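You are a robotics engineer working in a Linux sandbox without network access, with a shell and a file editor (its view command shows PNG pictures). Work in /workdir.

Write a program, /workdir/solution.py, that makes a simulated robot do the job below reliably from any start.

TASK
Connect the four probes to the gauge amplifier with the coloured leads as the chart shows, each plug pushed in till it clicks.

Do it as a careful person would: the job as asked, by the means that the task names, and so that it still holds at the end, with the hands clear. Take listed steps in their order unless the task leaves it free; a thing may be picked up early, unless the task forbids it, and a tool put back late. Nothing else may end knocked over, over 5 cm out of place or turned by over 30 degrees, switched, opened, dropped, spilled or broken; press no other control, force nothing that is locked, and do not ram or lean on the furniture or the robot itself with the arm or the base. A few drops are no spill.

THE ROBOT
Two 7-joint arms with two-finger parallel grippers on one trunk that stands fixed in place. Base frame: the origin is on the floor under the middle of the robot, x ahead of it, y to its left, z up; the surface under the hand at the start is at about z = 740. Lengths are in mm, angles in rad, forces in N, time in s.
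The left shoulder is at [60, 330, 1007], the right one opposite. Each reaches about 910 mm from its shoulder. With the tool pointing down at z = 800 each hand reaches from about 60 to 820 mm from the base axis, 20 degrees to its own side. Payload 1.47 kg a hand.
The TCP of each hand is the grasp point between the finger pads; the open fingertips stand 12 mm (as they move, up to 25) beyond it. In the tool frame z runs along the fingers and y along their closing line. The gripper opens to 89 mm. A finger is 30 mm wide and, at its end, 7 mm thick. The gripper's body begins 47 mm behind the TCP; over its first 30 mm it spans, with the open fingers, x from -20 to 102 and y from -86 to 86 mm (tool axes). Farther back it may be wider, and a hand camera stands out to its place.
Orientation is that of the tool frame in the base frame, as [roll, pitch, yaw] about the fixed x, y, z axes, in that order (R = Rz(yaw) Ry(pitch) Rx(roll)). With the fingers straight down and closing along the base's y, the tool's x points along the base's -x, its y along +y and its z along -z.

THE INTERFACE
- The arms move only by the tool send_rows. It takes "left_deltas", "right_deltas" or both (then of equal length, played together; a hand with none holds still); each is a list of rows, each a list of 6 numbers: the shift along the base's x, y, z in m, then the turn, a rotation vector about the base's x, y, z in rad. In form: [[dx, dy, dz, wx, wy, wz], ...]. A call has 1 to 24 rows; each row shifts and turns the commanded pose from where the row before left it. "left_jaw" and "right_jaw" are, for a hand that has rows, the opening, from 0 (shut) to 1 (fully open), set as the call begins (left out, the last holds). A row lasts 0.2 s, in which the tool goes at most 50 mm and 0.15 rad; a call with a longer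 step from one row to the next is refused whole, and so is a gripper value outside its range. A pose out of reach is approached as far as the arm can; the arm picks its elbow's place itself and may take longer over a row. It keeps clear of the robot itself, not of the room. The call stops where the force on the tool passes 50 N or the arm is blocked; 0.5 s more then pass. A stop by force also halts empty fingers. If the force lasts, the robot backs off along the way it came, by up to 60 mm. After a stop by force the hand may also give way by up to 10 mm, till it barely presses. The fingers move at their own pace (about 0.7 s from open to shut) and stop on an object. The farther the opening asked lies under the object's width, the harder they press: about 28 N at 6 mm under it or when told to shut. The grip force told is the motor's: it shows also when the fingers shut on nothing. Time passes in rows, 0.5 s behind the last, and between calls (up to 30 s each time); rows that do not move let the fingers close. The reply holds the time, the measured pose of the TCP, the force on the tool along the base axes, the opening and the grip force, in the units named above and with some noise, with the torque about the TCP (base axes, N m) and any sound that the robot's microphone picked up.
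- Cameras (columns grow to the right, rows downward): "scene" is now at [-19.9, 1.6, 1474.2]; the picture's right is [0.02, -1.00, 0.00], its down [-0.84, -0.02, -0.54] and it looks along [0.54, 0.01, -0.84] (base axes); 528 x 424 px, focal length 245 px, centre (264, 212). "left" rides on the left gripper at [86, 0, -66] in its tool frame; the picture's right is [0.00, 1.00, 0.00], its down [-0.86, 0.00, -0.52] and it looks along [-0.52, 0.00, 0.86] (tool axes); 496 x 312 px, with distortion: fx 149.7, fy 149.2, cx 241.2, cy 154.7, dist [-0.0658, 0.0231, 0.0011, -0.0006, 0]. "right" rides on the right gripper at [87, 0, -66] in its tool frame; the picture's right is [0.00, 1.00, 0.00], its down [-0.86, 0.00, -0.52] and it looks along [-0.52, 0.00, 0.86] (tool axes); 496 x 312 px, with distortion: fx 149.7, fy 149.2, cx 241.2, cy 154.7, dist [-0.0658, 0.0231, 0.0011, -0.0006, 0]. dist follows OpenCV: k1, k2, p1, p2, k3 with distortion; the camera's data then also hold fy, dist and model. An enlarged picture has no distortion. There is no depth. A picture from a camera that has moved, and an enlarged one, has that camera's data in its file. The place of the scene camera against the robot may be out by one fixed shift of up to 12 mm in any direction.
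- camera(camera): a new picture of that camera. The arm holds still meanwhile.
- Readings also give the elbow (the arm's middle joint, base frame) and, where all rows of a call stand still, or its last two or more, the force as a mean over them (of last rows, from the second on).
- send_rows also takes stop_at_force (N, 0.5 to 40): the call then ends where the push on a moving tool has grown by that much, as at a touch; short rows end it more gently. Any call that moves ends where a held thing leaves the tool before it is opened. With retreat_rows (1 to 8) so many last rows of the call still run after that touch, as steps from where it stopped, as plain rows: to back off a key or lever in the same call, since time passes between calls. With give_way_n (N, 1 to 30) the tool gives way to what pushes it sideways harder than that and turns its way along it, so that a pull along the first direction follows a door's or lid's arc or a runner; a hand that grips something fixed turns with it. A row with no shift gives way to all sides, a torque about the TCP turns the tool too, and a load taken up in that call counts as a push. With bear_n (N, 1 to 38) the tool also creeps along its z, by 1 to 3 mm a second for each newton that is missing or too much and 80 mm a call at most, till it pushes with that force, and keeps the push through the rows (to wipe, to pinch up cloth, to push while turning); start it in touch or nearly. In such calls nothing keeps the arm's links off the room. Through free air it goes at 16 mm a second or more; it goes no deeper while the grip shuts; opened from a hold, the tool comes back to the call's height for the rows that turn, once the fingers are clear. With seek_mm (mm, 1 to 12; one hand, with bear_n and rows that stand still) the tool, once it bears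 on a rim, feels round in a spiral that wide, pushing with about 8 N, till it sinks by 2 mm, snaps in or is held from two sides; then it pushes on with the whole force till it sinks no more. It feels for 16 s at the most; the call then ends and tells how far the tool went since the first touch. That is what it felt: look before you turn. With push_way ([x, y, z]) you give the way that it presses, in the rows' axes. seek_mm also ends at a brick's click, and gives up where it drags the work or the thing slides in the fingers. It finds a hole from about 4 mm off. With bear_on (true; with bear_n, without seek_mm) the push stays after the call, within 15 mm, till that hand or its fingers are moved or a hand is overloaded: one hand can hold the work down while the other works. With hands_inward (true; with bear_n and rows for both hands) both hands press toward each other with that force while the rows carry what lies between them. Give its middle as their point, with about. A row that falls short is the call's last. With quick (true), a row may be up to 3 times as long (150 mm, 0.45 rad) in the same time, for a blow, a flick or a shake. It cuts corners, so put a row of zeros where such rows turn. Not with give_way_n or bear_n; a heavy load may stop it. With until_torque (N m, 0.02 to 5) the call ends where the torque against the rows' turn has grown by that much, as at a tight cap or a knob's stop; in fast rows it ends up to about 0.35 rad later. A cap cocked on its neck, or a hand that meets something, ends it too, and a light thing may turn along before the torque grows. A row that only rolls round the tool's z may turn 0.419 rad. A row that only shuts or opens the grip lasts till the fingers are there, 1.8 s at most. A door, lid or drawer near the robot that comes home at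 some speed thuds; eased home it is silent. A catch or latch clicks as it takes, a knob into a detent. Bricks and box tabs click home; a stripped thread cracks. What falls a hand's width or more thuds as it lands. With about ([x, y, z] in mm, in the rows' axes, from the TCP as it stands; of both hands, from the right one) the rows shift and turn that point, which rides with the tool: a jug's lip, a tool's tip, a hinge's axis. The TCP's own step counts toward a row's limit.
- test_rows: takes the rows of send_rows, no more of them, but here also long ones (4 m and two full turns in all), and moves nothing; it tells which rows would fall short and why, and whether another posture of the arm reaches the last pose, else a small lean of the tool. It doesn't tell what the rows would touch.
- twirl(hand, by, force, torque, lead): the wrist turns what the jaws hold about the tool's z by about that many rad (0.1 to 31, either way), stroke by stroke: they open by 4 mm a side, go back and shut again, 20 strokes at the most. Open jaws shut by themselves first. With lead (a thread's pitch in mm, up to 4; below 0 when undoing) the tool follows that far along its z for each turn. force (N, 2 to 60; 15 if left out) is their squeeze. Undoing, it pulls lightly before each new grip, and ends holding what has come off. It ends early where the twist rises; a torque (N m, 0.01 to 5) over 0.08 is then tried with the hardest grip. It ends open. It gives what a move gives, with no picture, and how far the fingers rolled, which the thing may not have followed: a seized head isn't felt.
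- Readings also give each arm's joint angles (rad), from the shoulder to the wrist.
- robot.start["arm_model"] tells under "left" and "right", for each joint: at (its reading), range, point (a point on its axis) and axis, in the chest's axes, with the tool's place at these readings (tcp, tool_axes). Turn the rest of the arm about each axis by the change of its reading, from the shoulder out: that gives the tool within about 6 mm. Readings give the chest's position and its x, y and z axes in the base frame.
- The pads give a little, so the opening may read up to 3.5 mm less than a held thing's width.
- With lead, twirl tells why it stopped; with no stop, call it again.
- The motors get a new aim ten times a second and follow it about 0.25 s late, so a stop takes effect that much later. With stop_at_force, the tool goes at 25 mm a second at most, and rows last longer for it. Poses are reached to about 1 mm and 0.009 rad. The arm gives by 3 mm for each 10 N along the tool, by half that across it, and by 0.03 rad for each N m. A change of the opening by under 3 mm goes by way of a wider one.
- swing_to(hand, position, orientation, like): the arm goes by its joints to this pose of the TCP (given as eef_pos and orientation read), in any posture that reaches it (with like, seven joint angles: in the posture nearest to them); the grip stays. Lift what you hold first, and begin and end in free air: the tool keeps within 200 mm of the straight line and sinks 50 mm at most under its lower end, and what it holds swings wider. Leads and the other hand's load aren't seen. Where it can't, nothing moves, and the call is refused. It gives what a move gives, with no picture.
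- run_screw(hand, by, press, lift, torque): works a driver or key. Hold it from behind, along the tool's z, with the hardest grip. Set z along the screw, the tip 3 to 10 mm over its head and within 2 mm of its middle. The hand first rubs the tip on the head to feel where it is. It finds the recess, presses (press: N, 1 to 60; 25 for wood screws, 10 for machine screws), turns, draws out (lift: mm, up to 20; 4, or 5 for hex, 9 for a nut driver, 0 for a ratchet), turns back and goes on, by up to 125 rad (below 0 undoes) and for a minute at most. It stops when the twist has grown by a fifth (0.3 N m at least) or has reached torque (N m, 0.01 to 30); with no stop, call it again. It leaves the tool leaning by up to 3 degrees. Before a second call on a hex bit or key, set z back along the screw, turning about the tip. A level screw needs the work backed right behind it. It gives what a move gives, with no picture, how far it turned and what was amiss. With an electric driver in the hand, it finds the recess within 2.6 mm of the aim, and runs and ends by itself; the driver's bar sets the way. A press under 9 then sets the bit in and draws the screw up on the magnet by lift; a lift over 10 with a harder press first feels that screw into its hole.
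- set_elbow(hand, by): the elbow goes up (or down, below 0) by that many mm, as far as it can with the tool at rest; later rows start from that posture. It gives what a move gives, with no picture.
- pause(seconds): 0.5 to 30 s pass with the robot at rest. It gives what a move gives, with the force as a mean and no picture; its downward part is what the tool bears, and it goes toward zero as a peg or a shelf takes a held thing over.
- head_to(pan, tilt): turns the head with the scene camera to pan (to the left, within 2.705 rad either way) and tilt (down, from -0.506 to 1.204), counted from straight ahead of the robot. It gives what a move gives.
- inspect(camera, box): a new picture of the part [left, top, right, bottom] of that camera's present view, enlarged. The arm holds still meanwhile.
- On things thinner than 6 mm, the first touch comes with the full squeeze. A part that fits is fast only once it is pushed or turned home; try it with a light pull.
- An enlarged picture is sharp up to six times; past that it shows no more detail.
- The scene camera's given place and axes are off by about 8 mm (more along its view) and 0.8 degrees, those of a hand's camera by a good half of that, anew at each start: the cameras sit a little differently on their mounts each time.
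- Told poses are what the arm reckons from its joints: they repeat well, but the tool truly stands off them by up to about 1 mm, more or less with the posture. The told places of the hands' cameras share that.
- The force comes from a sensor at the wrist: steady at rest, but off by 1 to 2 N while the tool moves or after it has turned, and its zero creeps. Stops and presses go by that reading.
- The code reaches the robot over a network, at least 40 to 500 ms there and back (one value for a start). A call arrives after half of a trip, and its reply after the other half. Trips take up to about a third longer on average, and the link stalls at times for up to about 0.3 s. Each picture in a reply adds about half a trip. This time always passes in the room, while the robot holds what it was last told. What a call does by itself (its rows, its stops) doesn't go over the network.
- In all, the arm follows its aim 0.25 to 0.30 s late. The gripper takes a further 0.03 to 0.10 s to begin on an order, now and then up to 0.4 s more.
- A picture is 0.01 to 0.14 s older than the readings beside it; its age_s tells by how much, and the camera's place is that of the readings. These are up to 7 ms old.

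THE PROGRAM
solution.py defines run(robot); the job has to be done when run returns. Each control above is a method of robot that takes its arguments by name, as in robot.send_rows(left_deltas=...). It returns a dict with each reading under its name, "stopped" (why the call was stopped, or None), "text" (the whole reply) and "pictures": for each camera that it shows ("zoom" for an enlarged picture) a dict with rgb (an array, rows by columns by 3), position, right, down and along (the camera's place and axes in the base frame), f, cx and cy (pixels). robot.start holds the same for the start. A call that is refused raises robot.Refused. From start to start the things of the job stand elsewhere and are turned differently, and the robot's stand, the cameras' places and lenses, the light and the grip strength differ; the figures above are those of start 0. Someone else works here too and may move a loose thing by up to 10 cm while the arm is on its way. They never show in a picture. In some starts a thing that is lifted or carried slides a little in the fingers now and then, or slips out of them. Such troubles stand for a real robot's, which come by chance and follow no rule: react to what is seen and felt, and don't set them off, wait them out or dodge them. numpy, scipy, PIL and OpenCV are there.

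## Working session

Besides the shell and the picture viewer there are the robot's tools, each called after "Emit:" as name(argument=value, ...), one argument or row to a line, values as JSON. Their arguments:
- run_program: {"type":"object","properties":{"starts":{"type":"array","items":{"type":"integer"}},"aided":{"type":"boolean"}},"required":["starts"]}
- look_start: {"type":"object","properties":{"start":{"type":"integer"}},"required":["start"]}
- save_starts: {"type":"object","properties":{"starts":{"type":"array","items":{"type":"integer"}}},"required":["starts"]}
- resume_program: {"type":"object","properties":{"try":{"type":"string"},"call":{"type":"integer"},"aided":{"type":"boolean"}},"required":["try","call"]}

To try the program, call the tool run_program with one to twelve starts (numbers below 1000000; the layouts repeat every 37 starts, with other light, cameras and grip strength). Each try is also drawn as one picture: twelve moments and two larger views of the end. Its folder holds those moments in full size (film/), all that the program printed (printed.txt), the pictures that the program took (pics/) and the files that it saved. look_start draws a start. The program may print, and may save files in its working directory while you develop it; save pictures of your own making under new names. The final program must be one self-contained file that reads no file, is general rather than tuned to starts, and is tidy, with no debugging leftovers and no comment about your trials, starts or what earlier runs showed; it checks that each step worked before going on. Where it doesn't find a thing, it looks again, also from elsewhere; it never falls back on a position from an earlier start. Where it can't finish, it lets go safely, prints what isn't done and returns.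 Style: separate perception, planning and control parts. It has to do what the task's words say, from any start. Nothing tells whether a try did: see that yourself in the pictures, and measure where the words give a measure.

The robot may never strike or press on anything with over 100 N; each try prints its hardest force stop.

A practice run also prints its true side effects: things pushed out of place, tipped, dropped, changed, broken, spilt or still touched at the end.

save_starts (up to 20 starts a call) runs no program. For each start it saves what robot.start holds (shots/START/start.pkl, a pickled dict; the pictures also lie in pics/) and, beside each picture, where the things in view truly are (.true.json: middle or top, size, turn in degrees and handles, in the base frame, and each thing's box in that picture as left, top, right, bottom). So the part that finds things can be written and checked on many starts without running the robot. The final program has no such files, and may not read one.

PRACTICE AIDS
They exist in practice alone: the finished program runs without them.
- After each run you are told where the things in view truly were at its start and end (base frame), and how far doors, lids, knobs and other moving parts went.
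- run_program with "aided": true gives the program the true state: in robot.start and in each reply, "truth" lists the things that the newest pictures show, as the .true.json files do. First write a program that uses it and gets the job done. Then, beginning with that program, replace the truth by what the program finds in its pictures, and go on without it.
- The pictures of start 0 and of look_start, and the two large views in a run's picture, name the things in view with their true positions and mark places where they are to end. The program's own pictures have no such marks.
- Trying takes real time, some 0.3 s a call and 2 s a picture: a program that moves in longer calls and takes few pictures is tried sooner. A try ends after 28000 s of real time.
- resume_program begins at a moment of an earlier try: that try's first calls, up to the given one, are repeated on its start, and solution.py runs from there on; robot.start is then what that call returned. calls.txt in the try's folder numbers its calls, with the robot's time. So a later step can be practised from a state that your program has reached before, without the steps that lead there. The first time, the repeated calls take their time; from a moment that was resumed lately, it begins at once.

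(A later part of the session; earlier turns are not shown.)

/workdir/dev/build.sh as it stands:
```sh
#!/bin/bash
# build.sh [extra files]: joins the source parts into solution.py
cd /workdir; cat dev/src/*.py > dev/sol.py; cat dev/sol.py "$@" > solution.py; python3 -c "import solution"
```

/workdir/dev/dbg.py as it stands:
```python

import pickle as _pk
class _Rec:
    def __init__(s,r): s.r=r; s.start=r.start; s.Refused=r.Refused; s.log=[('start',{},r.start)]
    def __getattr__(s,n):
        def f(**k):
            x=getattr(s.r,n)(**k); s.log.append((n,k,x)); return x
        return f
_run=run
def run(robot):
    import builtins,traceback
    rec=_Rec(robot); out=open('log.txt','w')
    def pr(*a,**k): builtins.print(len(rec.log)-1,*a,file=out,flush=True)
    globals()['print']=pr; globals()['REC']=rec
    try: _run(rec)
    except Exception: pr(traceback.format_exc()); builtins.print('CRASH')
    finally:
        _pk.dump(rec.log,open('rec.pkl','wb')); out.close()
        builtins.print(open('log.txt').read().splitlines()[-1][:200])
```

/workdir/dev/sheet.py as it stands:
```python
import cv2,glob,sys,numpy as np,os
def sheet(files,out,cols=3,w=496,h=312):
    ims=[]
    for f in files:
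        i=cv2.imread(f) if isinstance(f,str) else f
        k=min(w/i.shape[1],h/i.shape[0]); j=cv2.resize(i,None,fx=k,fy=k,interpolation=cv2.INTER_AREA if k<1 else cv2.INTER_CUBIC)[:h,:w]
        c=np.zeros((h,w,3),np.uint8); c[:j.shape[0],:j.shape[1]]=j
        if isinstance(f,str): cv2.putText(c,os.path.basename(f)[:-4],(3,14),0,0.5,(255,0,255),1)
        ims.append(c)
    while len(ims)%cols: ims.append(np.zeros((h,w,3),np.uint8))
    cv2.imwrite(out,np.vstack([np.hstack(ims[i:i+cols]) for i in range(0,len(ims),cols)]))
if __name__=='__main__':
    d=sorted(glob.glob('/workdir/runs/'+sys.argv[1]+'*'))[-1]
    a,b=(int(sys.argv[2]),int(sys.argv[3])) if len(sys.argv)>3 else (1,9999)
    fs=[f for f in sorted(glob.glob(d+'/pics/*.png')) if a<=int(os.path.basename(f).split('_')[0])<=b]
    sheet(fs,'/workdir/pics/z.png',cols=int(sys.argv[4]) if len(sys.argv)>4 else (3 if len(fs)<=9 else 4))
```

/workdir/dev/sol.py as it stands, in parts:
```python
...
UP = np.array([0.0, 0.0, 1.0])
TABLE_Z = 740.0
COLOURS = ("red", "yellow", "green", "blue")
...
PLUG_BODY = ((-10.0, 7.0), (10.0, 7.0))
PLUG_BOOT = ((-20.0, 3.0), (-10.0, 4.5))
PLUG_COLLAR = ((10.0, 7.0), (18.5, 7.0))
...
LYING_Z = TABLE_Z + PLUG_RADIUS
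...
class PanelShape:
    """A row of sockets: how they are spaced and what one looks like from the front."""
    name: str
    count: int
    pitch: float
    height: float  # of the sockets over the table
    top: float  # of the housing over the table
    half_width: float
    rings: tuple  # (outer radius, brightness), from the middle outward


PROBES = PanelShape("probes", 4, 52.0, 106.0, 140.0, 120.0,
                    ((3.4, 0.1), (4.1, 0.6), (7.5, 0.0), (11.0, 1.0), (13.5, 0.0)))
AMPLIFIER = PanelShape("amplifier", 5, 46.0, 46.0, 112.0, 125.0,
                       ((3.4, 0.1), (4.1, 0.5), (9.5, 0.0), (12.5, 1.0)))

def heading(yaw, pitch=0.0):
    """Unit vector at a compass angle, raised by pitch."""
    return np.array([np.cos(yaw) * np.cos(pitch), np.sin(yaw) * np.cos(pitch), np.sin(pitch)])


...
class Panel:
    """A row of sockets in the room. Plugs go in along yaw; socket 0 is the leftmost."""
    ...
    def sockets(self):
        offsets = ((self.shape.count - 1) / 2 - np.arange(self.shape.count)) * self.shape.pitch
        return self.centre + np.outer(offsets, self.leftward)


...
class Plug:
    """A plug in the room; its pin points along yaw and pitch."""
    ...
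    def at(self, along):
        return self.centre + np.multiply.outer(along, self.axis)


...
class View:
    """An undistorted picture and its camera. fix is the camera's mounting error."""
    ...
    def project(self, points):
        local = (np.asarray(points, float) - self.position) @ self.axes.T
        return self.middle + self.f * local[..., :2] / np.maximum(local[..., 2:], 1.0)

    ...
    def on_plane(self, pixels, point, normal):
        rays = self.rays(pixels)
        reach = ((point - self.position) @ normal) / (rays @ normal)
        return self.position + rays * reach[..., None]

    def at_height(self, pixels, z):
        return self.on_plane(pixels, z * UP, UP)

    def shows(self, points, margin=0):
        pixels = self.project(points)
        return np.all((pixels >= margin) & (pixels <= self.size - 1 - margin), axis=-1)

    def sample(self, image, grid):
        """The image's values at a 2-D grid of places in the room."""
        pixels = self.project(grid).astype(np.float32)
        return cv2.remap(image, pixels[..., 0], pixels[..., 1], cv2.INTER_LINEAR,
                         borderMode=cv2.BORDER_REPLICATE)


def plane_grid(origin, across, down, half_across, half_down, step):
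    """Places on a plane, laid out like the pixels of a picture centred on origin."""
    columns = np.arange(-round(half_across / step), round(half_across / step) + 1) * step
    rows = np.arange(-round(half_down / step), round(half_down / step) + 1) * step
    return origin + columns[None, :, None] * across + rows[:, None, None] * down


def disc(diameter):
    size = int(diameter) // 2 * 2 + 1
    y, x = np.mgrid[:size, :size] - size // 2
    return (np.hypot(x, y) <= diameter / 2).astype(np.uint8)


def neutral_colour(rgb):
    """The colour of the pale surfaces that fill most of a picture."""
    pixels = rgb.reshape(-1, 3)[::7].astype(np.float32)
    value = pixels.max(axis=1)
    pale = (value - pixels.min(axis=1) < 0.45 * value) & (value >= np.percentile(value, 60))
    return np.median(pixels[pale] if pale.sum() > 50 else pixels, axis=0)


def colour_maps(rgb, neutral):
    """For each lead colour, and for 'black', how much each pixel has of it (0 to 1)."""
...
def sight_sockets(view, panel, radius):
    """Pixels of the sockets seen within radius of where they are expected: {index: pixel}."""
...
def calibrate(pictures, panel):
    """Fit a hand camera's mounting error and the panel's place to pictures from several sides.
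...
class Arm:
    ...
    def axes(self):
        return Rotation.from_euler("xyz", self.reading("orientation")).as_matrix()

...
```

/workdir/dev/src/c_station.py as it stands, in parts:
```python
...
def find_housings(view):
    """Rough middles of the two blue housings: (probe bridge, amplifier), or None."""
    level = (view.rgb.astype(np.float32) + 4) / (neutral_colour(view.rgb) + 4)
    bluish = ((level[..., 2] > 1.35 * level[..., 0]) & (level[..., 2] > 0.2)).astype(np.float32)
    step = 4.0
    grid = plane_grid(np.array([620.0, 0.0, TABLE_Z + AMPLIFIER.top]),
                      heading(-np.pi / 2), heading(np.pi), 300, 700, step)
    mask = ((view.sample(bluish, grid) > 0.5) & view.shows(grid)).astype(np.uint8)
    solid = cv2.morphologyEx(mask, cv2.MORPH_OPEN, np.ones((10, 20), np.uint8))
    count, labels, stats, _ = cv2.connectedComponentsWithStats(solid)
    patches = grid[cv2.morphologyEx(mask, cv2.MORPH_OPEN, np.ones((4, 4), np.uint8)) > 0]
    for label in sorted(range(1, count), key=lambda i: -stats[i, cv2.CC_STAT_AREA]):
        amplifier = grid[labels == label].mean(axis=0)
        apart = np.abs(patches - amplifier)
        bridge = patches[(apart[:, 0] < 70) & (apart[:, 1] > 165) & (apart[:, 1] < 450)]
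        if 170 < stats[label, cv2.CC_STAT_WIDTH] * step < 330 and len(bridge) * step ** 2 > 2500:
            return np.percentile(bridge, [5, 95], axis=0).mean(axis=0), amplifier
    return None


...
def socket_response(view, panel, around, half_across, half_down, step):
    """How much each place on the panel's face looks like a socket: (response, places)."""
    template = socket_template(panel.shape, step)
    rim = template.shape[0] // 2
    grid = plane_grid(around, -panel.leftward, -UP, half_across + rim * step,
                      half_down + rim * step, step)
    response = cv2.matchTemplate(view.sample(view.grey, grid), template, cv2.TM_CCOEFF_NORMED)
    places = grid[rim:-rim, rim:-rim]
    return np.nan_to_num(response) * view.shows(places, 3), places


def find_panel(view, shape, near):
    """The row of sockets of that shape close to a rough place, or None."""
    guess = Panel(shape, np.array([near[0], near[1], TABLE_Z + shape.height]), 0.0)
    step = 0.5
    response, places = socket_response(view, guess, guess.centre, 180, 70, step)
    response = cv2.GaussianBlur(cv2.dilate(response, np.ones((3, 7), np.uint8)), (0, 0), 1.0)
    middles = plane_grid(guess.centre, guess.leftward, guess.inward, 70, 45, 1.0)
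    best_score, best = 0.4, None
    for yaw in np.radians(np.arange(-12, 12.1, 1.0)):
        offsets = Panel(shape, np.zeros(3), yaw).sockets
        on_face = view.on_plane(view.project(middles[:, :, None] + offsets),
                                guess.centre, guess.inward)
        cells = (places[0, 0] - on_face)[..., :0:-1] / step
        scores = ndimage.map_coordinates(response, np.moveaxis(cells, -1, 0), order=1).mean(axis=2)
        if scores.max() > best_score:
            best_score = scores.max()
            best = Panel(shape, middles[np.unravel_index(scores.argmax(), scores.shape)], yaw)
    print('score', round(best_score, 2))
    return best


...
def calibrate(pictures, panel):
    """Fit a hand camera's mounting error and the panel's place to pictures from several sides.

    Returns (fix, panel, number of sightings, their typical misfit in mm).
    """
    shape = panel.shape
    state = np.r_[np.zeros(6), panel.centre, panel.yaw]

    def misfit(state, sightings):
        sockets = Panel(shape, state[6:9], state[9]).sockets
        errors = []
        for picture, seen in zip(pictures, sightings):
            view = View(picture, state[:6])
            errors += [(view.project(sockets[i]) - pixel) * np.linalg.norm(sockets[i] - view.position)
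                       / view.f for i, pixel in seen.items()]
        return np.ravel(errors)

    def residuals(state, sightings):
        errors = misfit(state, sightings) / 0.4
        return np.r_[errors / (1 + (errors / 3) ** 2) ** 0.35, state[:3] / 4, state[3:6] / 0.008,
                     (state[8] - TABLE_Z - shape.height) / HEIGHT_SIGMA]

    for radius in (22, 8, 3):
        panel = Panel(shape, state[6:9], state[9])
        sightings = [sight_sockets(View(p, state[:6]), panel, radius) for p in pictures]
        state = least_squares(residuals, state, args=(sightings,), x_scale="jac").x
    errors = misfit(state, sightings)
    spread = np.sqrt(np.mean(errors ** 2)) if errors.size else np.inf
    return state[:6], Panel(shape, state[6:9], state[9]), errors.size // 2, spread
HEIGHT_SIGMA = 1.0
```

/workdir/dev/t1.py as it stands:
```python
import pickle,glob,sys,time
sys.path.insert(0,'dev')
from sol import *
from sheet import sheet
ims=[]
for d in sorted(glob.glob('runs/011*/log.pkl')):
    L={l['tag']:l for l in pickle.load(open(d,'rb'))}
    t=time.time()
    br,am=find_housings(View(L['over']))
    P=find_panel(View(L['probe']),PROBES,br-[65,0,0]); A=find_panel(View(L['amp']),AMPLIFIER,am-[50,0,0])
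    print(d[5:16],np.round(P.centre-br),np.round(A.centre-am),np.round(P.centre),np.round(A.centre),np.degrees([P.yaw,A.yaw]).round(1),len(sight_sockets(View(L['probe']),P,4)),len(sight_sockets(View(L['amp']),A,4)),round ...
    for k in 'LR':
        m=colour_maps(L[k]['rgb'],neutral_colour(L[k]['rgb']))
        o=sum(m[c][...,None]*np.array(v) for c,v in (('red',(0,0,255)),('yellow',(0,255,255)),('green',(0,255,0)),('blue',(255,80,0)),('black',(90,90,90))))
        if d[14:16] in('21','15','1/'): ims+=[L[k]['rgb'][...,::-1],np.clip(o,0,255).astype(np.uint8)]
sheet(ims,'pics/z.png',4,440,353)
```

```bash
cd /workdir; tail -n 7 runs/012_start21/log.txt | cut -c1-330; grep -v score runs/012_start26/log.txt | cut -c1-70 | tr '\n' ';'; cat > /tmp/t.py <<'E'
import pickle,glob,sys,time
sys.path.insert(0,'dev')
import sol
from sol import *
from sheet import sheet
np.set_printoptions(suppress=True,linewidth=200)
sol.HEIGHT_SIGMA=100
ims=[]
for s in (0,21,26):
    R=pickle.load(open(f'runs/012_start{s}/rec.pkl','rb'))
    if s==21: print([(r['right_eef_pos'],r['right_joint angles']) for n,k,r in R if n=='send_rows'][-2:])
    for n,k,r in R:
        if n!='cal': continue
        pics,name,c,y=r; sh=PROBES if name=='probes' else AMPLIFIER
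        fix,Q,n,sp=calibrate(pics,Panel(sh,c,y))
        S=[sight_sockets(View(p,fix),Q,3) for p in pics]
        def res(x): return np.r_[np.ravel([View(p,x[:6]).project(x[6+3*i:9+3*i])-q for p,se in zip(pics,S) for i,q in se.items()]),x[:3]/8,x[3:6]/.02]
        x=least_squares(res,np.r_[fix,Q.sockets.ravel()],x_scale='jac').x; P=x[6:].reshape(-1,3)
        print(s,name,fix.round(3),Q.centre.round(1),np.degrees(Q.yaw).round(2),n,round(sp,2),np.diff(P[:,1]).round(2),P[:,2].round(1),P[:,0].round(1))
        pat=np.mean([View(p,fix).sample(View(p).grey,plane_grid(View(p,fix).on_plane(q,Q.centre,Q.inward),-Q.leftward,-UP,15,15,.25)) for p,se in zip(pics,S) for q in se.values()],0)
        rr=np.hypot(*(np.mgrid[:121,:121]-60))*.25
        if s==0:
            print([(r/2,int(pat[abs(rr-r/2)<.25].mean())) for r in range(4,29)])
            ims+=[p['rgb'][...,::-1] for p in pics[1:6:2]]
sheet(ims,'pics/z.png',3,400,252)
E
python3 /tmp/t.py
```

```text
  File "solution.py", line 446, in move
    self.travel([(place, angles)], **options)
    ~~~~~~~~~~~^^^^^^^^^^^^^^^^^^^^^^^^^^^^^^
  File "solution.py", line 443, in travel
    raise Trouble(f"the {self.name} arm did not arrive ({stopped or 'out of reach'})")
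<run_path>.Trouble: the right arm did not arrive (out of reach)

6 [ 1.1 -0.2 -0.1] [-67.  -0. 111.];8 [ 0.9 -0.1 -0.1] [-67.  39. 116.];10 [0.8 0.5 0. ] [-74.  35.  98.];12 [ 0.3  0.4 -0.3] [-75. -35.  98.];14 [ 0.9 -0.4 -0.6] [-67. -40. 116.];16 [ 1.   0.4 -0.4] [-12.   0. 103.];18 [1.  0.2 0.2] [-64.   0.  83.];19 left [0. 0. 0. 0. 0. 0.] [494. 258. 846.] [494. 258. 846.] 0.0 0 in;23 [-0.7  0.   0.3] [-68.   1. 113.];25 [-0.3 -0.6 -0.3] [-68. -39. 117.];27 [-0.3 -0.5  0.2] [-76. -35. 100.];29 [-0.  -0.   0.1] [-75.  36. 100.];31 [ 0.1 -0.3  0.1] [-66.  39. 118.];33 [-0.6 -0.7  0.1] [-13.   0. 104.];35 [-0.7 -0.6  0.6] [-66.   0.  85.];36 right [ 2.400e-01  2.200e+00  7.402e+00 -3.000e-03 -0.000e+00  2.00;0 probes [ 1.047 -1.664 -2.234 -0.007  0.005  0.   ] [504.3 141.4 846.8] -0.24 28 0.14 [-51.93 -51.97 -52.12] [847.2 846.9 846.6 846.4] [504.6 504.4 504.2 504. ]
[(2.0, 32), (2.5, 36), (3.0, 60), (3.5, 87), (4.0, 72), (4.5, 43), (5.0, 34), (5.5, 33), (6.0, 33), (6.5, 43), (7.0, 80), (7.5, 121), (8.0, 133), (8.5, 130), (9.0, 130), (9.5, 133), (10.0, 131), (10.5, 99), (11.0, 54), (11.5, 35), (12.0, 34), (12.5, 36), (13.0, 39), (13.5, 45), (14.0, 54)]
0 amplifier [ 6.961  6.181 -6.23   0.006 -0.002 -0.004] [ 503.6 -159.5  791.3] -0.08 35 0.14 [-45.84 -45.83 -45.92 -45.98] [791.7 791.7 791.6 791.5 791.3] [503.9 503.7 503.7 503.6 503.6]
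[(2.0, 46), (2.5, 56), (3.0, 70), (3.5, 80), (4.0, 77), (4.5, 67), (5.0, 60), (5.5, 57), (6.0, 56), (6.5, 55), (7.0, 55), (7.5, 55), (8.0, 57), (8.5, 63), (9.0, 80), (9.5, 107), (10.0, 134), (10.5, 149), (11.0, 154), (11.5, 155), (12.0, 155), (12.5, 154), (13.0, 154), (13.5, 154), (14.0, 153)]
[([533.9, -194.4, 885.7], [2.819, -0.136, -2.707, 2.719, -0.398, -0.571, -3.056]), ([534.8, -190.7, 886.7], [3.018, -0.119, -2.836, 2.73, -0.244, -0.571, -3.081])]
21 probes [ 6.485 -1.036  5.556 -0.004  0.    -0.003] [603.8 142.5 845.3] 0.11 28 0.21 [-52.21 -52.28 -52.37] [845.3 845.  844.7 844.6] [603.6 603.7 603.9 604. ]
26 probes [0. 0. 0. 0. 0. 0.] [494. 258. 846.] 0.0 0 inf [-52. -52. -52.] [846. 846. 846. 846.] [494. 494. 494. 494.]
26 amplifier [ 0.352  3.005  7.304 -0.003 -0.     0.002] [503.3 -61.5 792. ] 0.18 35 0.2 [-45.88 -45.8  -45.85 -45.83] [791.5 791.8 792.1 792.4 792.6] [503.  503.1 503.2 503.4 503.5]
numpy/_core/fromnumeric.py:3860: RuntimeWarning: Mean of empty slice.
  return _methods._mean(a, axis=axis, dtype=dtype,
numpy/_core/_methods.py:144: RuntimeWarning: invalid value encountered in scalar divide
  ret = ret.dtype.type(ret / rcount)
```

View /workdir/pics/z.png

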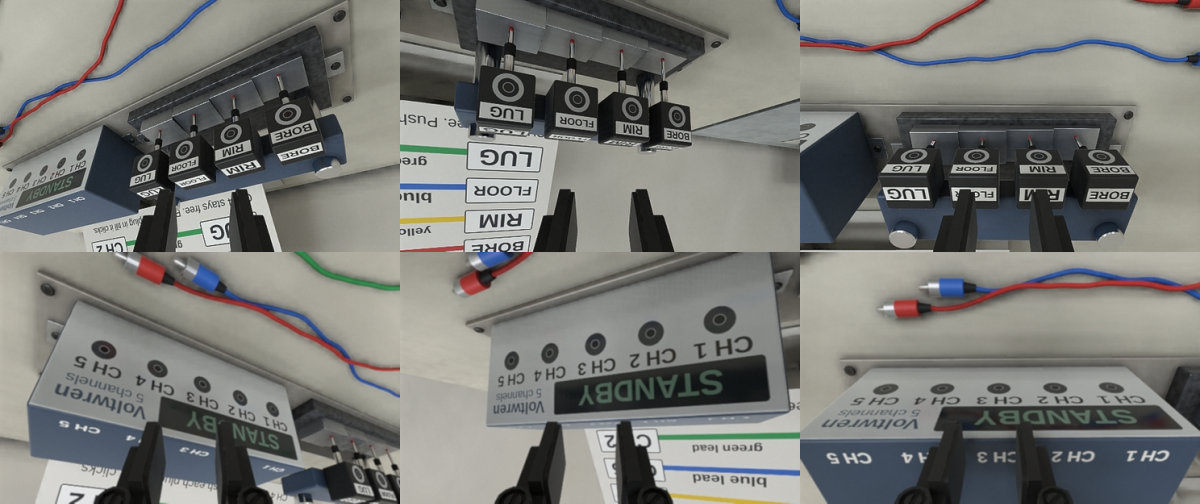

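```bash
cd /workdir
cat > /tmp/t.py <<'E'
import pickle,glob,sys,time
sys.path.insert(0,'dev')
from sol import *
from sheet import sheet
R=pickle.load(open(f'runs/012_start26/rec.pkl','rb'))
pics=[r for n,k,r in R if n=='cal'][0][0]
L={l['tag']:l for l in pickle.load(open(f'runs/011_start8/log.pkl','rb'))}
sheet([p['rgb'][...,::-1] for p in (pics[0],pics[6],L['probe'])],'pics/z.png',3,400,252)
E
python3 /tmp/t.py
```

```text
(no output)
```

View /workdir/pics/z.png

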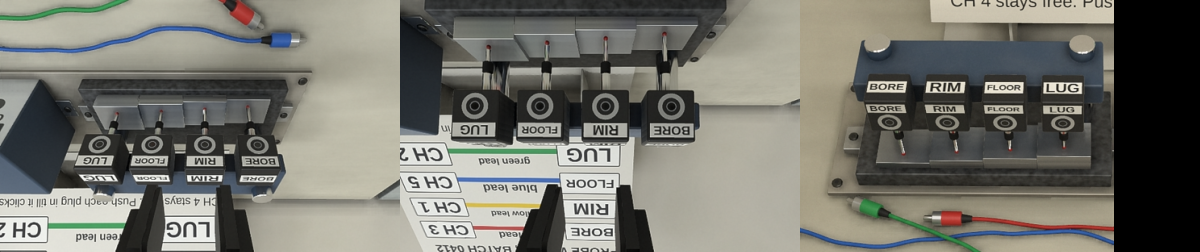

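```bash
cd /workdir; python3 - <<'E'
p='dev/src/a_head.py'; s=open(p).read()
s=s.replace('((3.4, 0.1), (4.1, 0.6), (7.5, 0.0), (11.0, 1.0), (13.5, 0.0))','((3.1, 0.0), (4.1, 0.6), (7.0, 0.0), (10.7, 1.0), (12.5, 0.0))')
s=s.replace('((3.4, 0.1), (4.1, 0.5), (9.5, 0.0), (12.5, 1.0))','((3.1, 0.0), (4.1, 0.3), (9.5, 0.0), (12.5, 1.0))').replace('5, 46.0, 46.0','5, 46.0, 52.0')
open(p,'w').write(s)
p='dev/src/c_station.py'; s=open(p).read()
s=s.replace('''    response = cv2.matchTemplate(view.sample(view.grey, grid), template, cv2.TM_CCOEFF_NORMED)
    places = grid[rim:-rim, rim:-rim]
    return np.nan_to_num(response) * view.shows(places, 3), places
''','''    face = view.sample(view.grey, grid) - 100
    window = disc(2 * rim).astype(np.float32)
    template = (template - template[window > 0].mean()) * window
    total, squares, match = (cv2.matchTemplate(image, kernel, cv2.TM_CCORR) for image, kernel
                             in ((face, window), (face ** 2, window), (face, template)))
    contrast = np.sqrt(np.maximum(squares - total ** 2 / window.sum(), 9 * window.sum()))
    places = grid[rim:-rim, rim:-rim]
    return match / (contrast * np.linalg.norm(template)) * view.shows(places, 3), places
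''')
s=s.replace("    print('score', round(best_score, 2))\n","").replace("* step < 330","* step < 380")
open(p,'w').write(s)
E
dev/build.sh; python3 dev/t1.py | cut -c1-130; cp pics/z.png pics/z2.png
cat > /tmp/t.py <<'E'
import pickle,glob,sys,time
sys.path.insert(0,'dev')
from sol import *
from sheet import sheet
R=pickle.load(open(f'runs/012_start0/rec.pkl','rb'))
rows=[]
for pics,name,c,y in [r for n,k,r in R if n=='cal']:
    sh=PROBES if name=='probes' else AMPLIFIER
    fix,Q,n,sp=calibrate(pics,Panel(sh,c,y)); print(Q.centre)
    ims=[]
    for i in (5,6):
        v=View(pics[i],fix)
        a=np.radians(np.arange(10,120,.1)); P=v.position+200*np.c_[np.sin(a),0*a,-np.cos(a)]; P[:,1]=Q.centre[1]+(14 if sh is PROBES else 23)
        g=ndimage.gaussian_filter1d(v.sample(v.grey,P[None])[0],1.5,order=1)
        k=[j for j in range(1,len(a)-1) if abs(g[j])>1.8 and abs(g[j])>=abs(g[j-1]) and abs(g[j])>abs(g[j+1])]
        print(name,v.position.round(1),[(round(float(np.degrees(a[j])),1),int(g[j])) for j in k])
    v=View(pics[6],fix); rows.append(v.sample(v.rgb,plane_grid(Q.centre+5*UP,-Q.leftward,-UP,150,45,.4))[...,::-1])
cv2.imwrite('pics/z.png',np.vstack(rows))
E
python3 /tmp/t.py
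```

```text
011_start1/ [-69.   8.  -6.] [-62.   4. -60.] [607. 140. 846.] [ 612. -166.  792.] [1. 1.] 4 5 1.0
011_start12 [-64.   8.  -6.] [-55.   4. -60.] [484. 146. 846.] [ 481. -148.  792.] [-1. -1.] 4 5 0.9
011_start15 [-69.   7.  -6.] [-59.   0. -60.] [493. 133. 846.] [ 495. -171.  792.] [1. 0.] 4 5 0.7
[504.33756274 141.31751185 846.62398675]
probes [ 399.6  137.7 1016. ] [(18.8, -1), (19.3, -7), (19.7, 9), (20.0, -7), (20.6, -1), (21.4, -10), (21.9, 2), (22.9, 2), (23.2, -3), (23.9, -2), (24.5, 2), (25.3, 18), (25.7, -12), (29.7, 2), (30.1, -4), (33.8, 33), (35.9, -29), (36.6, 2), (39.3, 35), (39.8, -2), (40.2, -1), (41.0, -2), (41.7, -4), (42.0, 6), (42.4, -28), (44.2, 4), (51.0, 11), (72.9, -3), (73.2, -3), (73.5, -3), (89.6, -3), (90.1, -2), (101.2, -2), (104.5, 28)]
probes [331.1 137.6 894. ] [(53.4, 3), (53.8, -2), (54.5, -2), (54.9, 8), (55.6, 5), (56.7, 2), (57.3, 7), (57.7, -4), (62.6, -17), (65.5, 22), (70.7, -25), (78.9, 33), (82.5, -31), (83.1, 6), (83.7, 14), (84.2, -12), (84.6, 13)]
[ 503.66211991 -159.54773864  791.42208895]
amplifier [ 413.1 -157.4  964.7] [(19.5, -2), (20.1, -2), (20.6, 7), (21.1, -4), (21.9, -3), (22.7, 9), (23.6, 2), (31.9, -20), (33.2, 8), (35.5, -8), (50.5, -1), (96.4, -1), (98.5, 3), (99.9, 4), (112.4, 7), (113.1, 2)]
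amplifier [ 333.9 -158.   844.1] [(57.2, -8), (58.4, 11), (58.8, -7), (59.6, -4), (60.5, 9), (81.6, -21), (83.9, 9), (85.4, -4), (87.2, 4), (88.6, -9), (90.4, 2), (104.0, 2), (105.2, -2)]Traceback (most recent call last):
  File "/workdir/dev/t1.py", line 9, in <module>
    br,am=find_housings(View(L['over']))
    ^^^^^
TypeError: cannot unpack non-iterable NoneType object
```

View /workdir/pics/z.png

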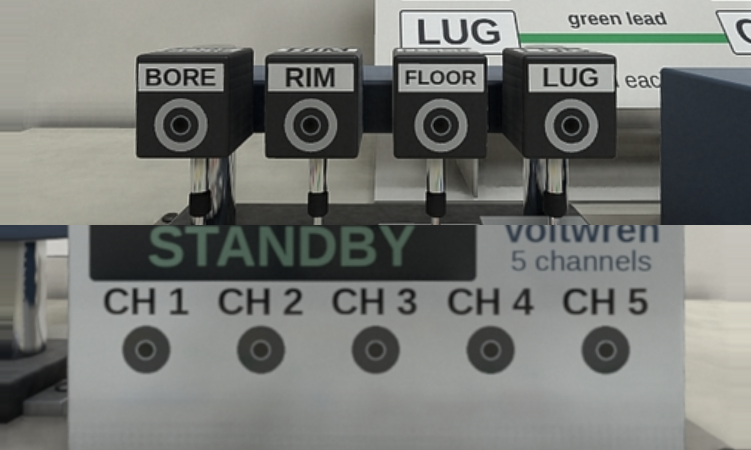

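View /workdir/pics/z2.png

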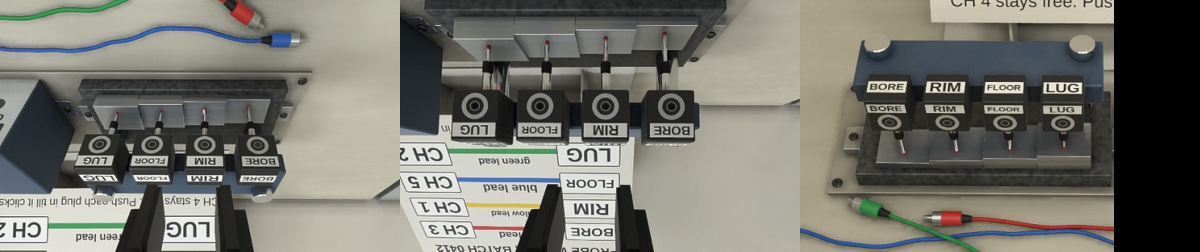

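```bash
cd /workdir
python3 - <<'E'
p='dev/src/c_station.py'; s=open(p).read()
s=s.replace("solid = cv2.morphologyEx(mask, cv2.MORPH_OPEN, np.ones((10, 20), np.uint8))","solid = cv2.morphologyEx(mask, cv2.MORPH_CLOSE, np.ones((5, 5), np.uint8))\n    solid = cv2.erode(solid, np.ones((17, 49), np.uint8), borderValue=0)")
s=s.replace("if 170 < stats[label, cv2.CC_STAT_WIDTH] * step < 380 and len(bridge) * step ** 2 > 2500:","if len(bridge) * step ** 2 > 2500:")
s=s.replace("    bluish = ((level[..., 2] > 1.35 * level[..., 0]) & (level[..., 2] > 0.2)).astype(np.float32)","    blueness = level[..., 2] / level[..., 0]\n    bluish = ((blueness > 1.35) & (blueness < 3.0) & (level[..., 2] > 0.2)).astype(np.float32)")
s=s.replace('''    shape = panel.shape
    state = np.r_''','''    shape = panel.shape
    panel = find_panel(View(pictures[0]), shape, panel.centre) or panel
    state = np.r_''').replace("(22, 8, 3)","(16, 6, 3)").replace("HEIGHT_SIGMA = 1.0\n","").replace("HEIGHT_SIGMA","0.4")
s=s.rstrip('\n')+'''


def align_camera(pictures, rough_panels, panels):
    """The scene camera's mounting error, from its pictures of panels whose place is now known."""
    sightings = [sight_sockets(View(p), rough, 6) for p, rough in zip(pictures, rough_panels)]

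    def residuals(fix):
        errors = [View(picture, fix).project(panel.sockets[i]) - pixel
                  for picture, panel, seen in zip(pictures, panels, sightings)
                  for i, pixel in seen.items()]
        return np.r_[np.ravel(errors), fix[:3] / 10, fix[3:] / 0.014]

    return least_squares(residuals, np.zeros(6), x_scale="jac").x


'''
open(p,'w').write(s)
p='dev/src/a_head.py'; s=open(p).read()
s=s.replace("    half_width: float\n","    half_width: float\n    label: tuple  # a socket's label: height over the socket, half width, half height\n")
s=s.replace("140.0, 120.0,","135.0, 120.0, (19.0, 16.0, 4.6),").replace("112.0, 125.0,","112.0, 124.0, (19.2, 20.5, 7.0),")
open(p,'w').write(s)
E
cat > dev/src/d_chart.py <<'E'
# ======================================================================================
# Perception: the chart
# ======================================================================================

def word_image(patch):
    """Dark writing on a pale patch, cut to its outline and brought to a standard size."""
    pale, dark = np.percentile(patch, [90, 2])
    ink = np.clip((pale - patch) / max(pale - dark, 1.0), 0, 1).astype(np.float32)
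    rows, columns = np.nonzero(ink > 0.5)
    if pale - dark < 15 or len(rows) < 20:
        return None
    word = ink[rows.min():rows.max() + 1, columns.min():columns.max() + 1]
    return cv2.GaussianBlur(cv2.resize(word, (96, 28), interpolation=cv2.INTER_AREA), (0, 0), 1.2)


def likeness(word, other):
    """How alike two words are in the quarter where they differ most (1: the same)."""
    if word is None or other is None:
        return 0.0
    roomy = cv2.copyMakeBorder(other, 1, 1, 3, 3, cv2.BORDER_REPLICATE)
    return min(cv2.matchTemplate(roomy[:, x:x + 30], word[:, x:x + 24], cv2.TM_CCOEFF_NORMED).max()
               for x in range(0, 96, 24))


def socket_labels(view, panel):
    """The word printed over each socket."""
    over, half_width, half_height = panel.shape.label
    grids = [plane_grid(socket + over * UP, -panel.leftward, -UP, half_width, half_height, 0.2)
             for socket in panel.sockets]
    return [word_image(view.sample(view.grey, grid)) for grid in grids]


def chart_rows(view, near):
    """For each coloured bar on the leaning chart near a place: (its ends, the words at its ends)."""
    step = 0.7
    grid = plane_grid(near, heading(-np.pi / 2), -heading(0.0, np.radians(60)), 420, 230, step)
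    maps = colour_maps(view.rgb, neutral_colour(view.rgb))
    grey = view.sample(view.grey, grid)
    visible = view.shows(grid)
    paper = cv2.blur(cv2.dilate(grey, np.ones((31, 31), np.uint8)), (15, 15))
    _, _, boxes, _ = cv2.connectedComponentsWithStats((grey > 0.8 * paper).astype(np.uint8),
                                                      connectivity=4)
    boxes = [b[:4] for b in boxes if 65 < b[2] * step < 150 and 28 < b[3] * step < 75]

    def word_beside(column, row):
        for x, y, w, h in boxes:
            if x < column < x + w and y < row < y + h:
                patch = grey[y:y + h, x:x + w].copy()
                pale = np.percentile(patch, 90)
                parts, _ = ndimage.label(np.pad(patch < 0.75 * pale, 1, constant_values=True))
                patch[(parts == parts[0, 0])[1:-1, 1:-1]] = pale
                return word_image(patch)
        return None

    rows = {}
    for colour in COLOURS:
        mask = ((view.sample(maps[colour], grid) > 0.5) & visible).astype(np.uint8)
        _, _, bars, middles = cv2.connectedComponentsWithStats(mask)
        for (x, _, w, h, _), (_, row) in zip(bars[1:], middles[1:]):
            if 110 < w * step < 260 and h * step < 30:
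                words = word_beside(x - 0.25 * w, row), word_beside(x + 1.25 * w, row)
                if all(word is not None for word in words):
                    rows[colour] = grid[int(row), [x, x + w - 1]], words
    return rows


def match_labels(words, label_sets):
    """For each word of the chart, the index of the socket that bears it; None if unsure."""
    table = np.max([[[likeness(word, label) for label in labels] for word in words]
                    for labels in label_sets], axis=0)
    rows, indices = linear_sum_assignment(table, maximize=True)
    print('match', table[rows, indices].round(2), np.sort(table)[:, -2].round(2))
    sure = table[rows, indices].min() > 0.5 and np.array_equal(indices, table.argmax(axis=1))
    return [int(i) for i in indices] if sure else None


E
cat > dev/src/e_plugs.py <<'E'
# ======================================================================================
# Perception: plugs and cables
# ======================================================================================

RING = np.linspace(0, 2 * np.pi, 20, endpoint=False)


def outline(view, plug, part):
    """The outline in the picture of one round part of a plug."""
    side = heading(plug.yaw + np.pi / 2)
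    over = heading(plug.yaw, plug.pitch + np.pi / 2)
    circle = np.outer(np.cos(RING), side) + np.outer(np.sin(RING), over)
    points = np.vstack([plug.at(along) + radius * circle for along, radius in part])
    return cv2.convexHull(view.project(points).astype(np.float32))[:, 0]


class Sight:
    """A view sorted by colour, against which plug poses can be scored."""

    def __init__(self, view, neutral=None):
        self.view = view
        self.neutral = neutral_colour(view.rgb) if neutral is None else neutral
        self.maps = colour_maps(view.rgb, self.neutral)
        coloured = sum(self.maps[colour] for colour in COLOURS)
        self.row_sums = {}
        for name, share in self.maps.items():
            hidden = coloured if name == "black" else coloured - share
            votes = 2 * share - 1 + np.minimum(hidden, 1)
            self.row_sums[name] = np.cumsum(votes, axis=1) - votes / 2

    def votes_inside(self, name, polygon):
        """Pixels of that colour less the other pixels, inside a convex polygon."""
        corners = np.vstack([polygon, polygon[:1]]).astype(float)
        edges = np.diff(corners, axis=0)
        points = corners[:-1, None] + edges[:, None] * ((np.arange(6) + 0.5) / 6)[:, None]
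        sums = ndimage.map_coordinates(self.row_sums[name], [points[..., 1], points[..., 0]],
                                       order=1, mode="nearest")
        return np.sign(cv2.contourArea(polygon, True)) * (sums.mean(axis=1) @ edges[:, 1])

    def votes_visible(self, name, polygon, cover):
        votes = self.votes_inside(name, polygon)
        if cover is not None:
            area, shared = cv2.intersectConvexConvex(polygon, cover)
            if area > 0.5 and shared is not None:
                votes -= self.votes_inside(name, shared[:, 0])
        return votes

    def score(self, plug, boot_weight=1.0):
        """Near 1 where the picture shows the plug in this pose, 0 or less where it does not."""
        view = self.view
        body, boot = outline(view, plug, PLUG_BODY), outline(view, plug, PLUG_BOOT)
        camera_along = (view.position - plug.centre) @ plug.axis
        from_behind = camera_along < PLUG_BODY[0][0]
        if from_behind:
            cover = boot
        else:
            cover = outline(view, plug, PLUG_COLLAR) if camera_along > PLUG_BODY[1][0] else None
        votes = self.votes_visible(plug.colour, body, cover)
        if boot_weight:
            votes += boot_weight * self.votes_visible("black", boot, None if from_behind else body)
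        return votes

    def full_score(self, plug):
        """The size in pixels of a plug at that place."""
        return 1.15 * cv2.contourArea(outline(self.view, plug, PLUG_BODY))


def best_pose(rating, steps):
    """The offsets, searched in units of steps, that give the highest rating."""
    count = len(steps)
    found = np.zeros(count)
    for size in (1.0, 0.4):
        simplex = found + size * np.vstack([np.zeros(count), np.eye(count)])
        found = minimize(lambda x: -rating(x * steps), found, method="Nelder-Mead",
                         options={"initial_simplex": simplex, "xatol": 0.04, "fatol": 1e-3}).x
    return found * steps


def fit_plug(sights, plug, lying=True):
    """Refine a plug's pose in these sights. Unless it is lying, its height and pitch are free too."""
    sizes = [sight.full_score(plug) for sight in sights]

    def moved(x):
        return Plug(plug.colour, plug.centre + [x[0], x[1], 0 if lying else x[3]],
                    plug.yaw + x[2], plug.pitch + (0 if lying else x[4]))

    def rating(x):
        return np.mean([sight.score(moved(x)) / size for sight, size in zip(sights, sizes)])

    offsets = best_pose(rating, np.array([2.0, 2.0, 0.15, 2.0, 0.1][:3 if lying else 5]))
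    fitted = moved(offsets)
    fitted.score = rating(offsets)
    return fitted


def find_plugs(sight, colour, allowed):
    """Plugs of one colour lying at allowed places on the table, the surest first."""
    view = sight.view
    middle = view.at_height(view.size / 2, LYING_Z)
    scale = view.f / ((middle - view.position) @ view.axes[2])
    thick = cv2.GaussianBlur(sight.maps[colour], (0, 0), 4.5 * scale)
    peaks = (thick > 0.5) & (thick == ndimage.maximum_filter(thick, size=int(14 * scale) | 1))
    rows, columns = np.nonzero(peaks)
    order = np.argsort(-thick[rows, columns])
    places = view.at_height(np.c_[columns, rows][order].reshape(-1, 2), LYING_Z)
    plugs = []
    for place in [place for place in places if allowed(place)][:8]:
        guess = max((Plug(colour, place, yaw) for yaw in RING), key=sight.score)
        if sight.score(guess) > 0.15 * sight.full_score(guess):
            plugs.append(fit_plug([sight], guess))
    return distinct([p for p in plugs if p.score > 0.5 and view.shows(p.at(np.array([-20, 14]))).all()])


def distinct(plugs):
    """The surest of each group of finds that are the same plug."""
    kept = []
    for plug in sorted(plugs, key=lambda p: -p.score):
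        if all(np.linalg.norm(plug.centre - other.centre) > 13 for other in kept):
            kept.append(plug)
    return kept


def cable_points(sight, colour, plugs):
    """Places (x, y) on the table that a colour's cable covers, its plugs left out."""
    mask = (sight.maps[colour] > 0.5).astype(np.uint8)
    for plug in plugs:
        if plug.colour == colour:
            swollen = [(along * 1.2, radius + 2) for along, radius in PLUG_BODY]
            cv2.fillConvexPoly(mask, np.round(outline(sight.view, plug, swollen)).astype(np.int32), 0)
    rows, columns = np.nonzero(mask)
    return sight.view.at_height(np.c_[columns, rows].reshape(-1, 2), TABLE_Z + 3)[:, :2]


E
dev/build.sh; cat > dev/t2.py <<'E'
import pickle,glob,sys,time
sys.path.insert(0,'dev')
from sol import *
from sheet import sheet
labs={}
for pics,name,c,y in [r for n,k,r in pickle.load(open(f'runs/012_start0/rec.pkl','rb')) if n=='cal']:
    fix,Q,n,sp=calibrate(pics,Panel(PROBES if name=='probes' else AMPLIFIER,c,y))
    labs[name]=[socket_labels(View(pics[i],fix),Q) for i in (0,)]
ims=[];E=[]
for d in sorted(glob.glob('runs/011*/log.pkl')):
    L={l['tag']:l for l in pickle.load(open(d,'rb'))}
    br,am=find_housings(View(L['over']))
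    P=find_panel(View(L['probe']),PROBES,br-[67,0,0]); A=find_panel(View(L['amp']),AMPLIFIER,am-[55,0,0])
    rows=chart_rows(View(L['chart']),(P.centre+A.centre)/2+[255,0,100])
    w=[match_labels([rows[c][1][i] for c in COLOURS],labs[n]) for i,n in enumerate(('probes','amplifier'))] if len(rows)==4 else list(rows)
    t=time.time();S=[Sight(View(L[k])) for k in 'LR']
    pl={c:distinct([p for s in S for p in find_plugs(s,c,lambda q:q[0]<P.centre[0]+10 or abs(q[1]-P.centre[1]+150)>300)]) for c in COLOURS}
    print(d[9:16],np.round(P.centre-br)[:2],np.round(A.centre-am)[:2],w,[[round(float(p.score),2) for p in pl[c]] for c in COLOURS],round(time.time()-t,1))
    for k,s in zip('LR',S):
        m=s.maps
        o=sum(m[c][...,None]*np.array(v) for c,v in (('red',(0,0,255)),('yellow',(0,255,255)),('green',(0,255,0)),('blue',(255,80,0)),('black',(90,90,90))))
        o=np.clip(o,0,255).astype(np.uint8)
        for c in pl:
            for p in pl[c]: cv2.line(o,*s.view.project(p.at(np.array([0,40]))).astype(int),(255,255,255))
        if d[14:16] in('21','15','8/'): ims+=[o[100:]]
sheet(ims,'pics/z.png',3,440,270)
E
python3 dev/t2.py
```

```text
match [0.95 0.97 0.95 0.91] [0.02 0.13 0.13 0.06]
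match [0.96 0.97 0.95 0.92] [0.62 0.57 0.66 0.54]
start1/ [-69.   8.] [-58.   2.] [[0, 1, 3, 2], [2, 0, 1, 4]] [[0.76, 0.74], [0.81, 0.79], [0.68, 0.67], [0.64, 0.51]] 0.4
match [0.88 0.95 0.91 0.88] [0.06 0.12 0.05 0.1 ]
match [0.94 0.96 0.89 0.93] [0.61 0.55 0.62 0.59]
start12 [-64.   8.] [-51.   1.] [[0, 1, 3, 2], [2, 0, 1, 4]] [[0.73, 0.71], [0.75, 0.72], [0.71, 0.7], [0.58, 0.57]] 0.4
match [0.95 0.96 0.95 0.95] [0.03 0.21 0.15 0.04]
match [0.96 0.97 0.95 0.96] [0.59 0.56 0.62 0.58]
start15 [-69.   7.] [-55.   3.] [[0, 1, 3, 2], [2, 0, 1, 4]] [[0.8, 0.77], [0.89, 0.73], [0.79, 0.78], [0.63, 0.51]] 0.4Traceback (most recent call last):
  File "/workdir/dev/t2.py", line 12, in <module>
    br,am=find_housings(View(L['over']))
    ^^^^^
TypeError: cannot unpack non-iterable NoneType object
```

View /workdir/pics/z.png

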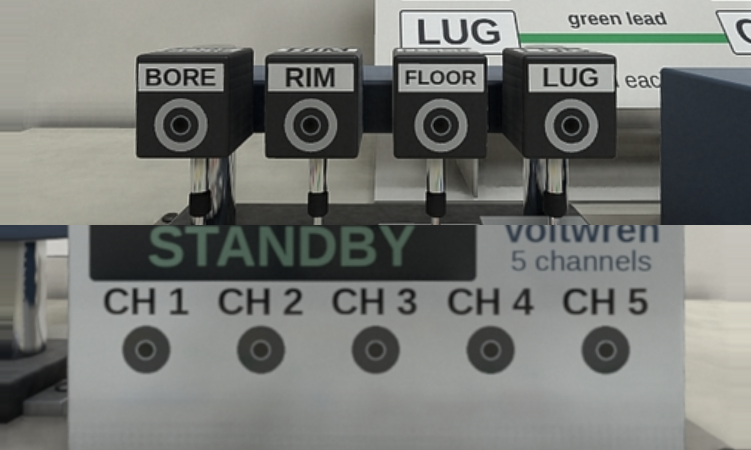

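```bash
cd /workdir; cat > /tmp/t.py <<'E'
import pickle,glob,sys,time
sys.path.insert(0,'dev')
from sol import *
np.set_printoptions(suppress=True,linewidth=200)
L={l['tag']:l for l in pickle.load(open(f'runs/011_start17/log.pkl','rb'))}
view=View(L['over']); level = (view.rgb.astype(np.float32) + 4) / (neutral_colour(view.rgb) + 4)
for P in ([573,-260,852],[590,40,852]):
    u,v=view.project(P).astype(int); print(level[v,u])
g=plane_grid(np.array([573,-100,852.]),heading(-np.pi/2),heading(np.pi),80,340,12)
for r in view.sample(level[...,2]/level[...,0],g): print(''.join('#' if 1.35<x<3 else '!' if x>=3 else '.' for x in r))
acc={c:[] for c in COLOURS}
for d in sorted(glob.glob('runs/011*/log.pkl')):
    L={l['tag']:l for l in pickle.load(open(d,'rb'))}
    s=Sight(View(L['R'])); level=(s.view.rgb+4.)/(s.neutral+4)
    for c in COLOURS:
        for p in find_plugs(s,c,lambda q:q[0]<600)[:1]:
            m=np.zeros(level.shape[:2],np.uint8); cv2.fillConvexPoly(m,outline(s.view,p,((-6,4),(6,4))).astype(np.int32),1)
            acc[c].append(np.median(level[m>0],0))
for c in acc: print(c,np.mean(acc[c],0).round(2),np.min(acc[c],0).round(2),np.max(acc[c],0).round(2))
l=pickle.load(open('runs/006_start0/log.pkl','rb'))
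n=neutral_colour(l[0]['rgb'])
for i in (2,3): print(((l[i]['rgb'][125,212:292:5]+4.)/(n+4)*100).astype(int).T)
E
python3 /tmp/t.py
```

```text
[0.39240506 0.472103   0.6045455 ]
[0.36708862 0.44206008 0.58181816]
...............
...............
...............
...............
...............
...............
...............
.........######
!!!!!!!!!!!!!!#
...............
...............
...............
...............
...............
...............
.############..
####...........
...............
...............
...............
...............
...............
...............
...............
...............
..........#####
##..#.....#####
#####.....#####
#####.....#####
#..##.....#####
....#.....#####
....#.....##..#
..........#####
...............
...............
...............
...............
...............
...............
...............
...............
...............
...............
...............
.##.......#....
.............#.
...............
...............
...............
...............
...............
...............
...............
...............
...............
...............
...............
red [0.92 0.35 0.35] [0.85 0.32 0.32] [0.99 0.37 0.37]
yellow [1.11 0.98 0.32] [1.04 0.92 0.27] [1.16 1.03 0.37]
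green [0.34 0.78 0.5 ] [0.32 0.74 0.47] [0.35 0.8  0.53]
blue [0.33 0.55 1.03] [0.3  0.52 1.01] [0.34 0.56 1.06]
[[28 25  8 11 15 19 19 22 22 19 16 14 10  6  5 18]
 [30 30 15 25 31 35 37 40 37 30 25 23 20 15 10 22]
 [39 46 32 54 66 72 76 81 73 59 46 42 39 31 23 34]]
[[25 21  5  5 10 13 14 17 20 20 18 15 12  8  7 24]
 [27 24  8 10 18 18 23 28 32 34 31 28 23 20 15 29]
 [34 39 16 22 33 33 44 55 64 66 63 57 49 41 33 45]]
```

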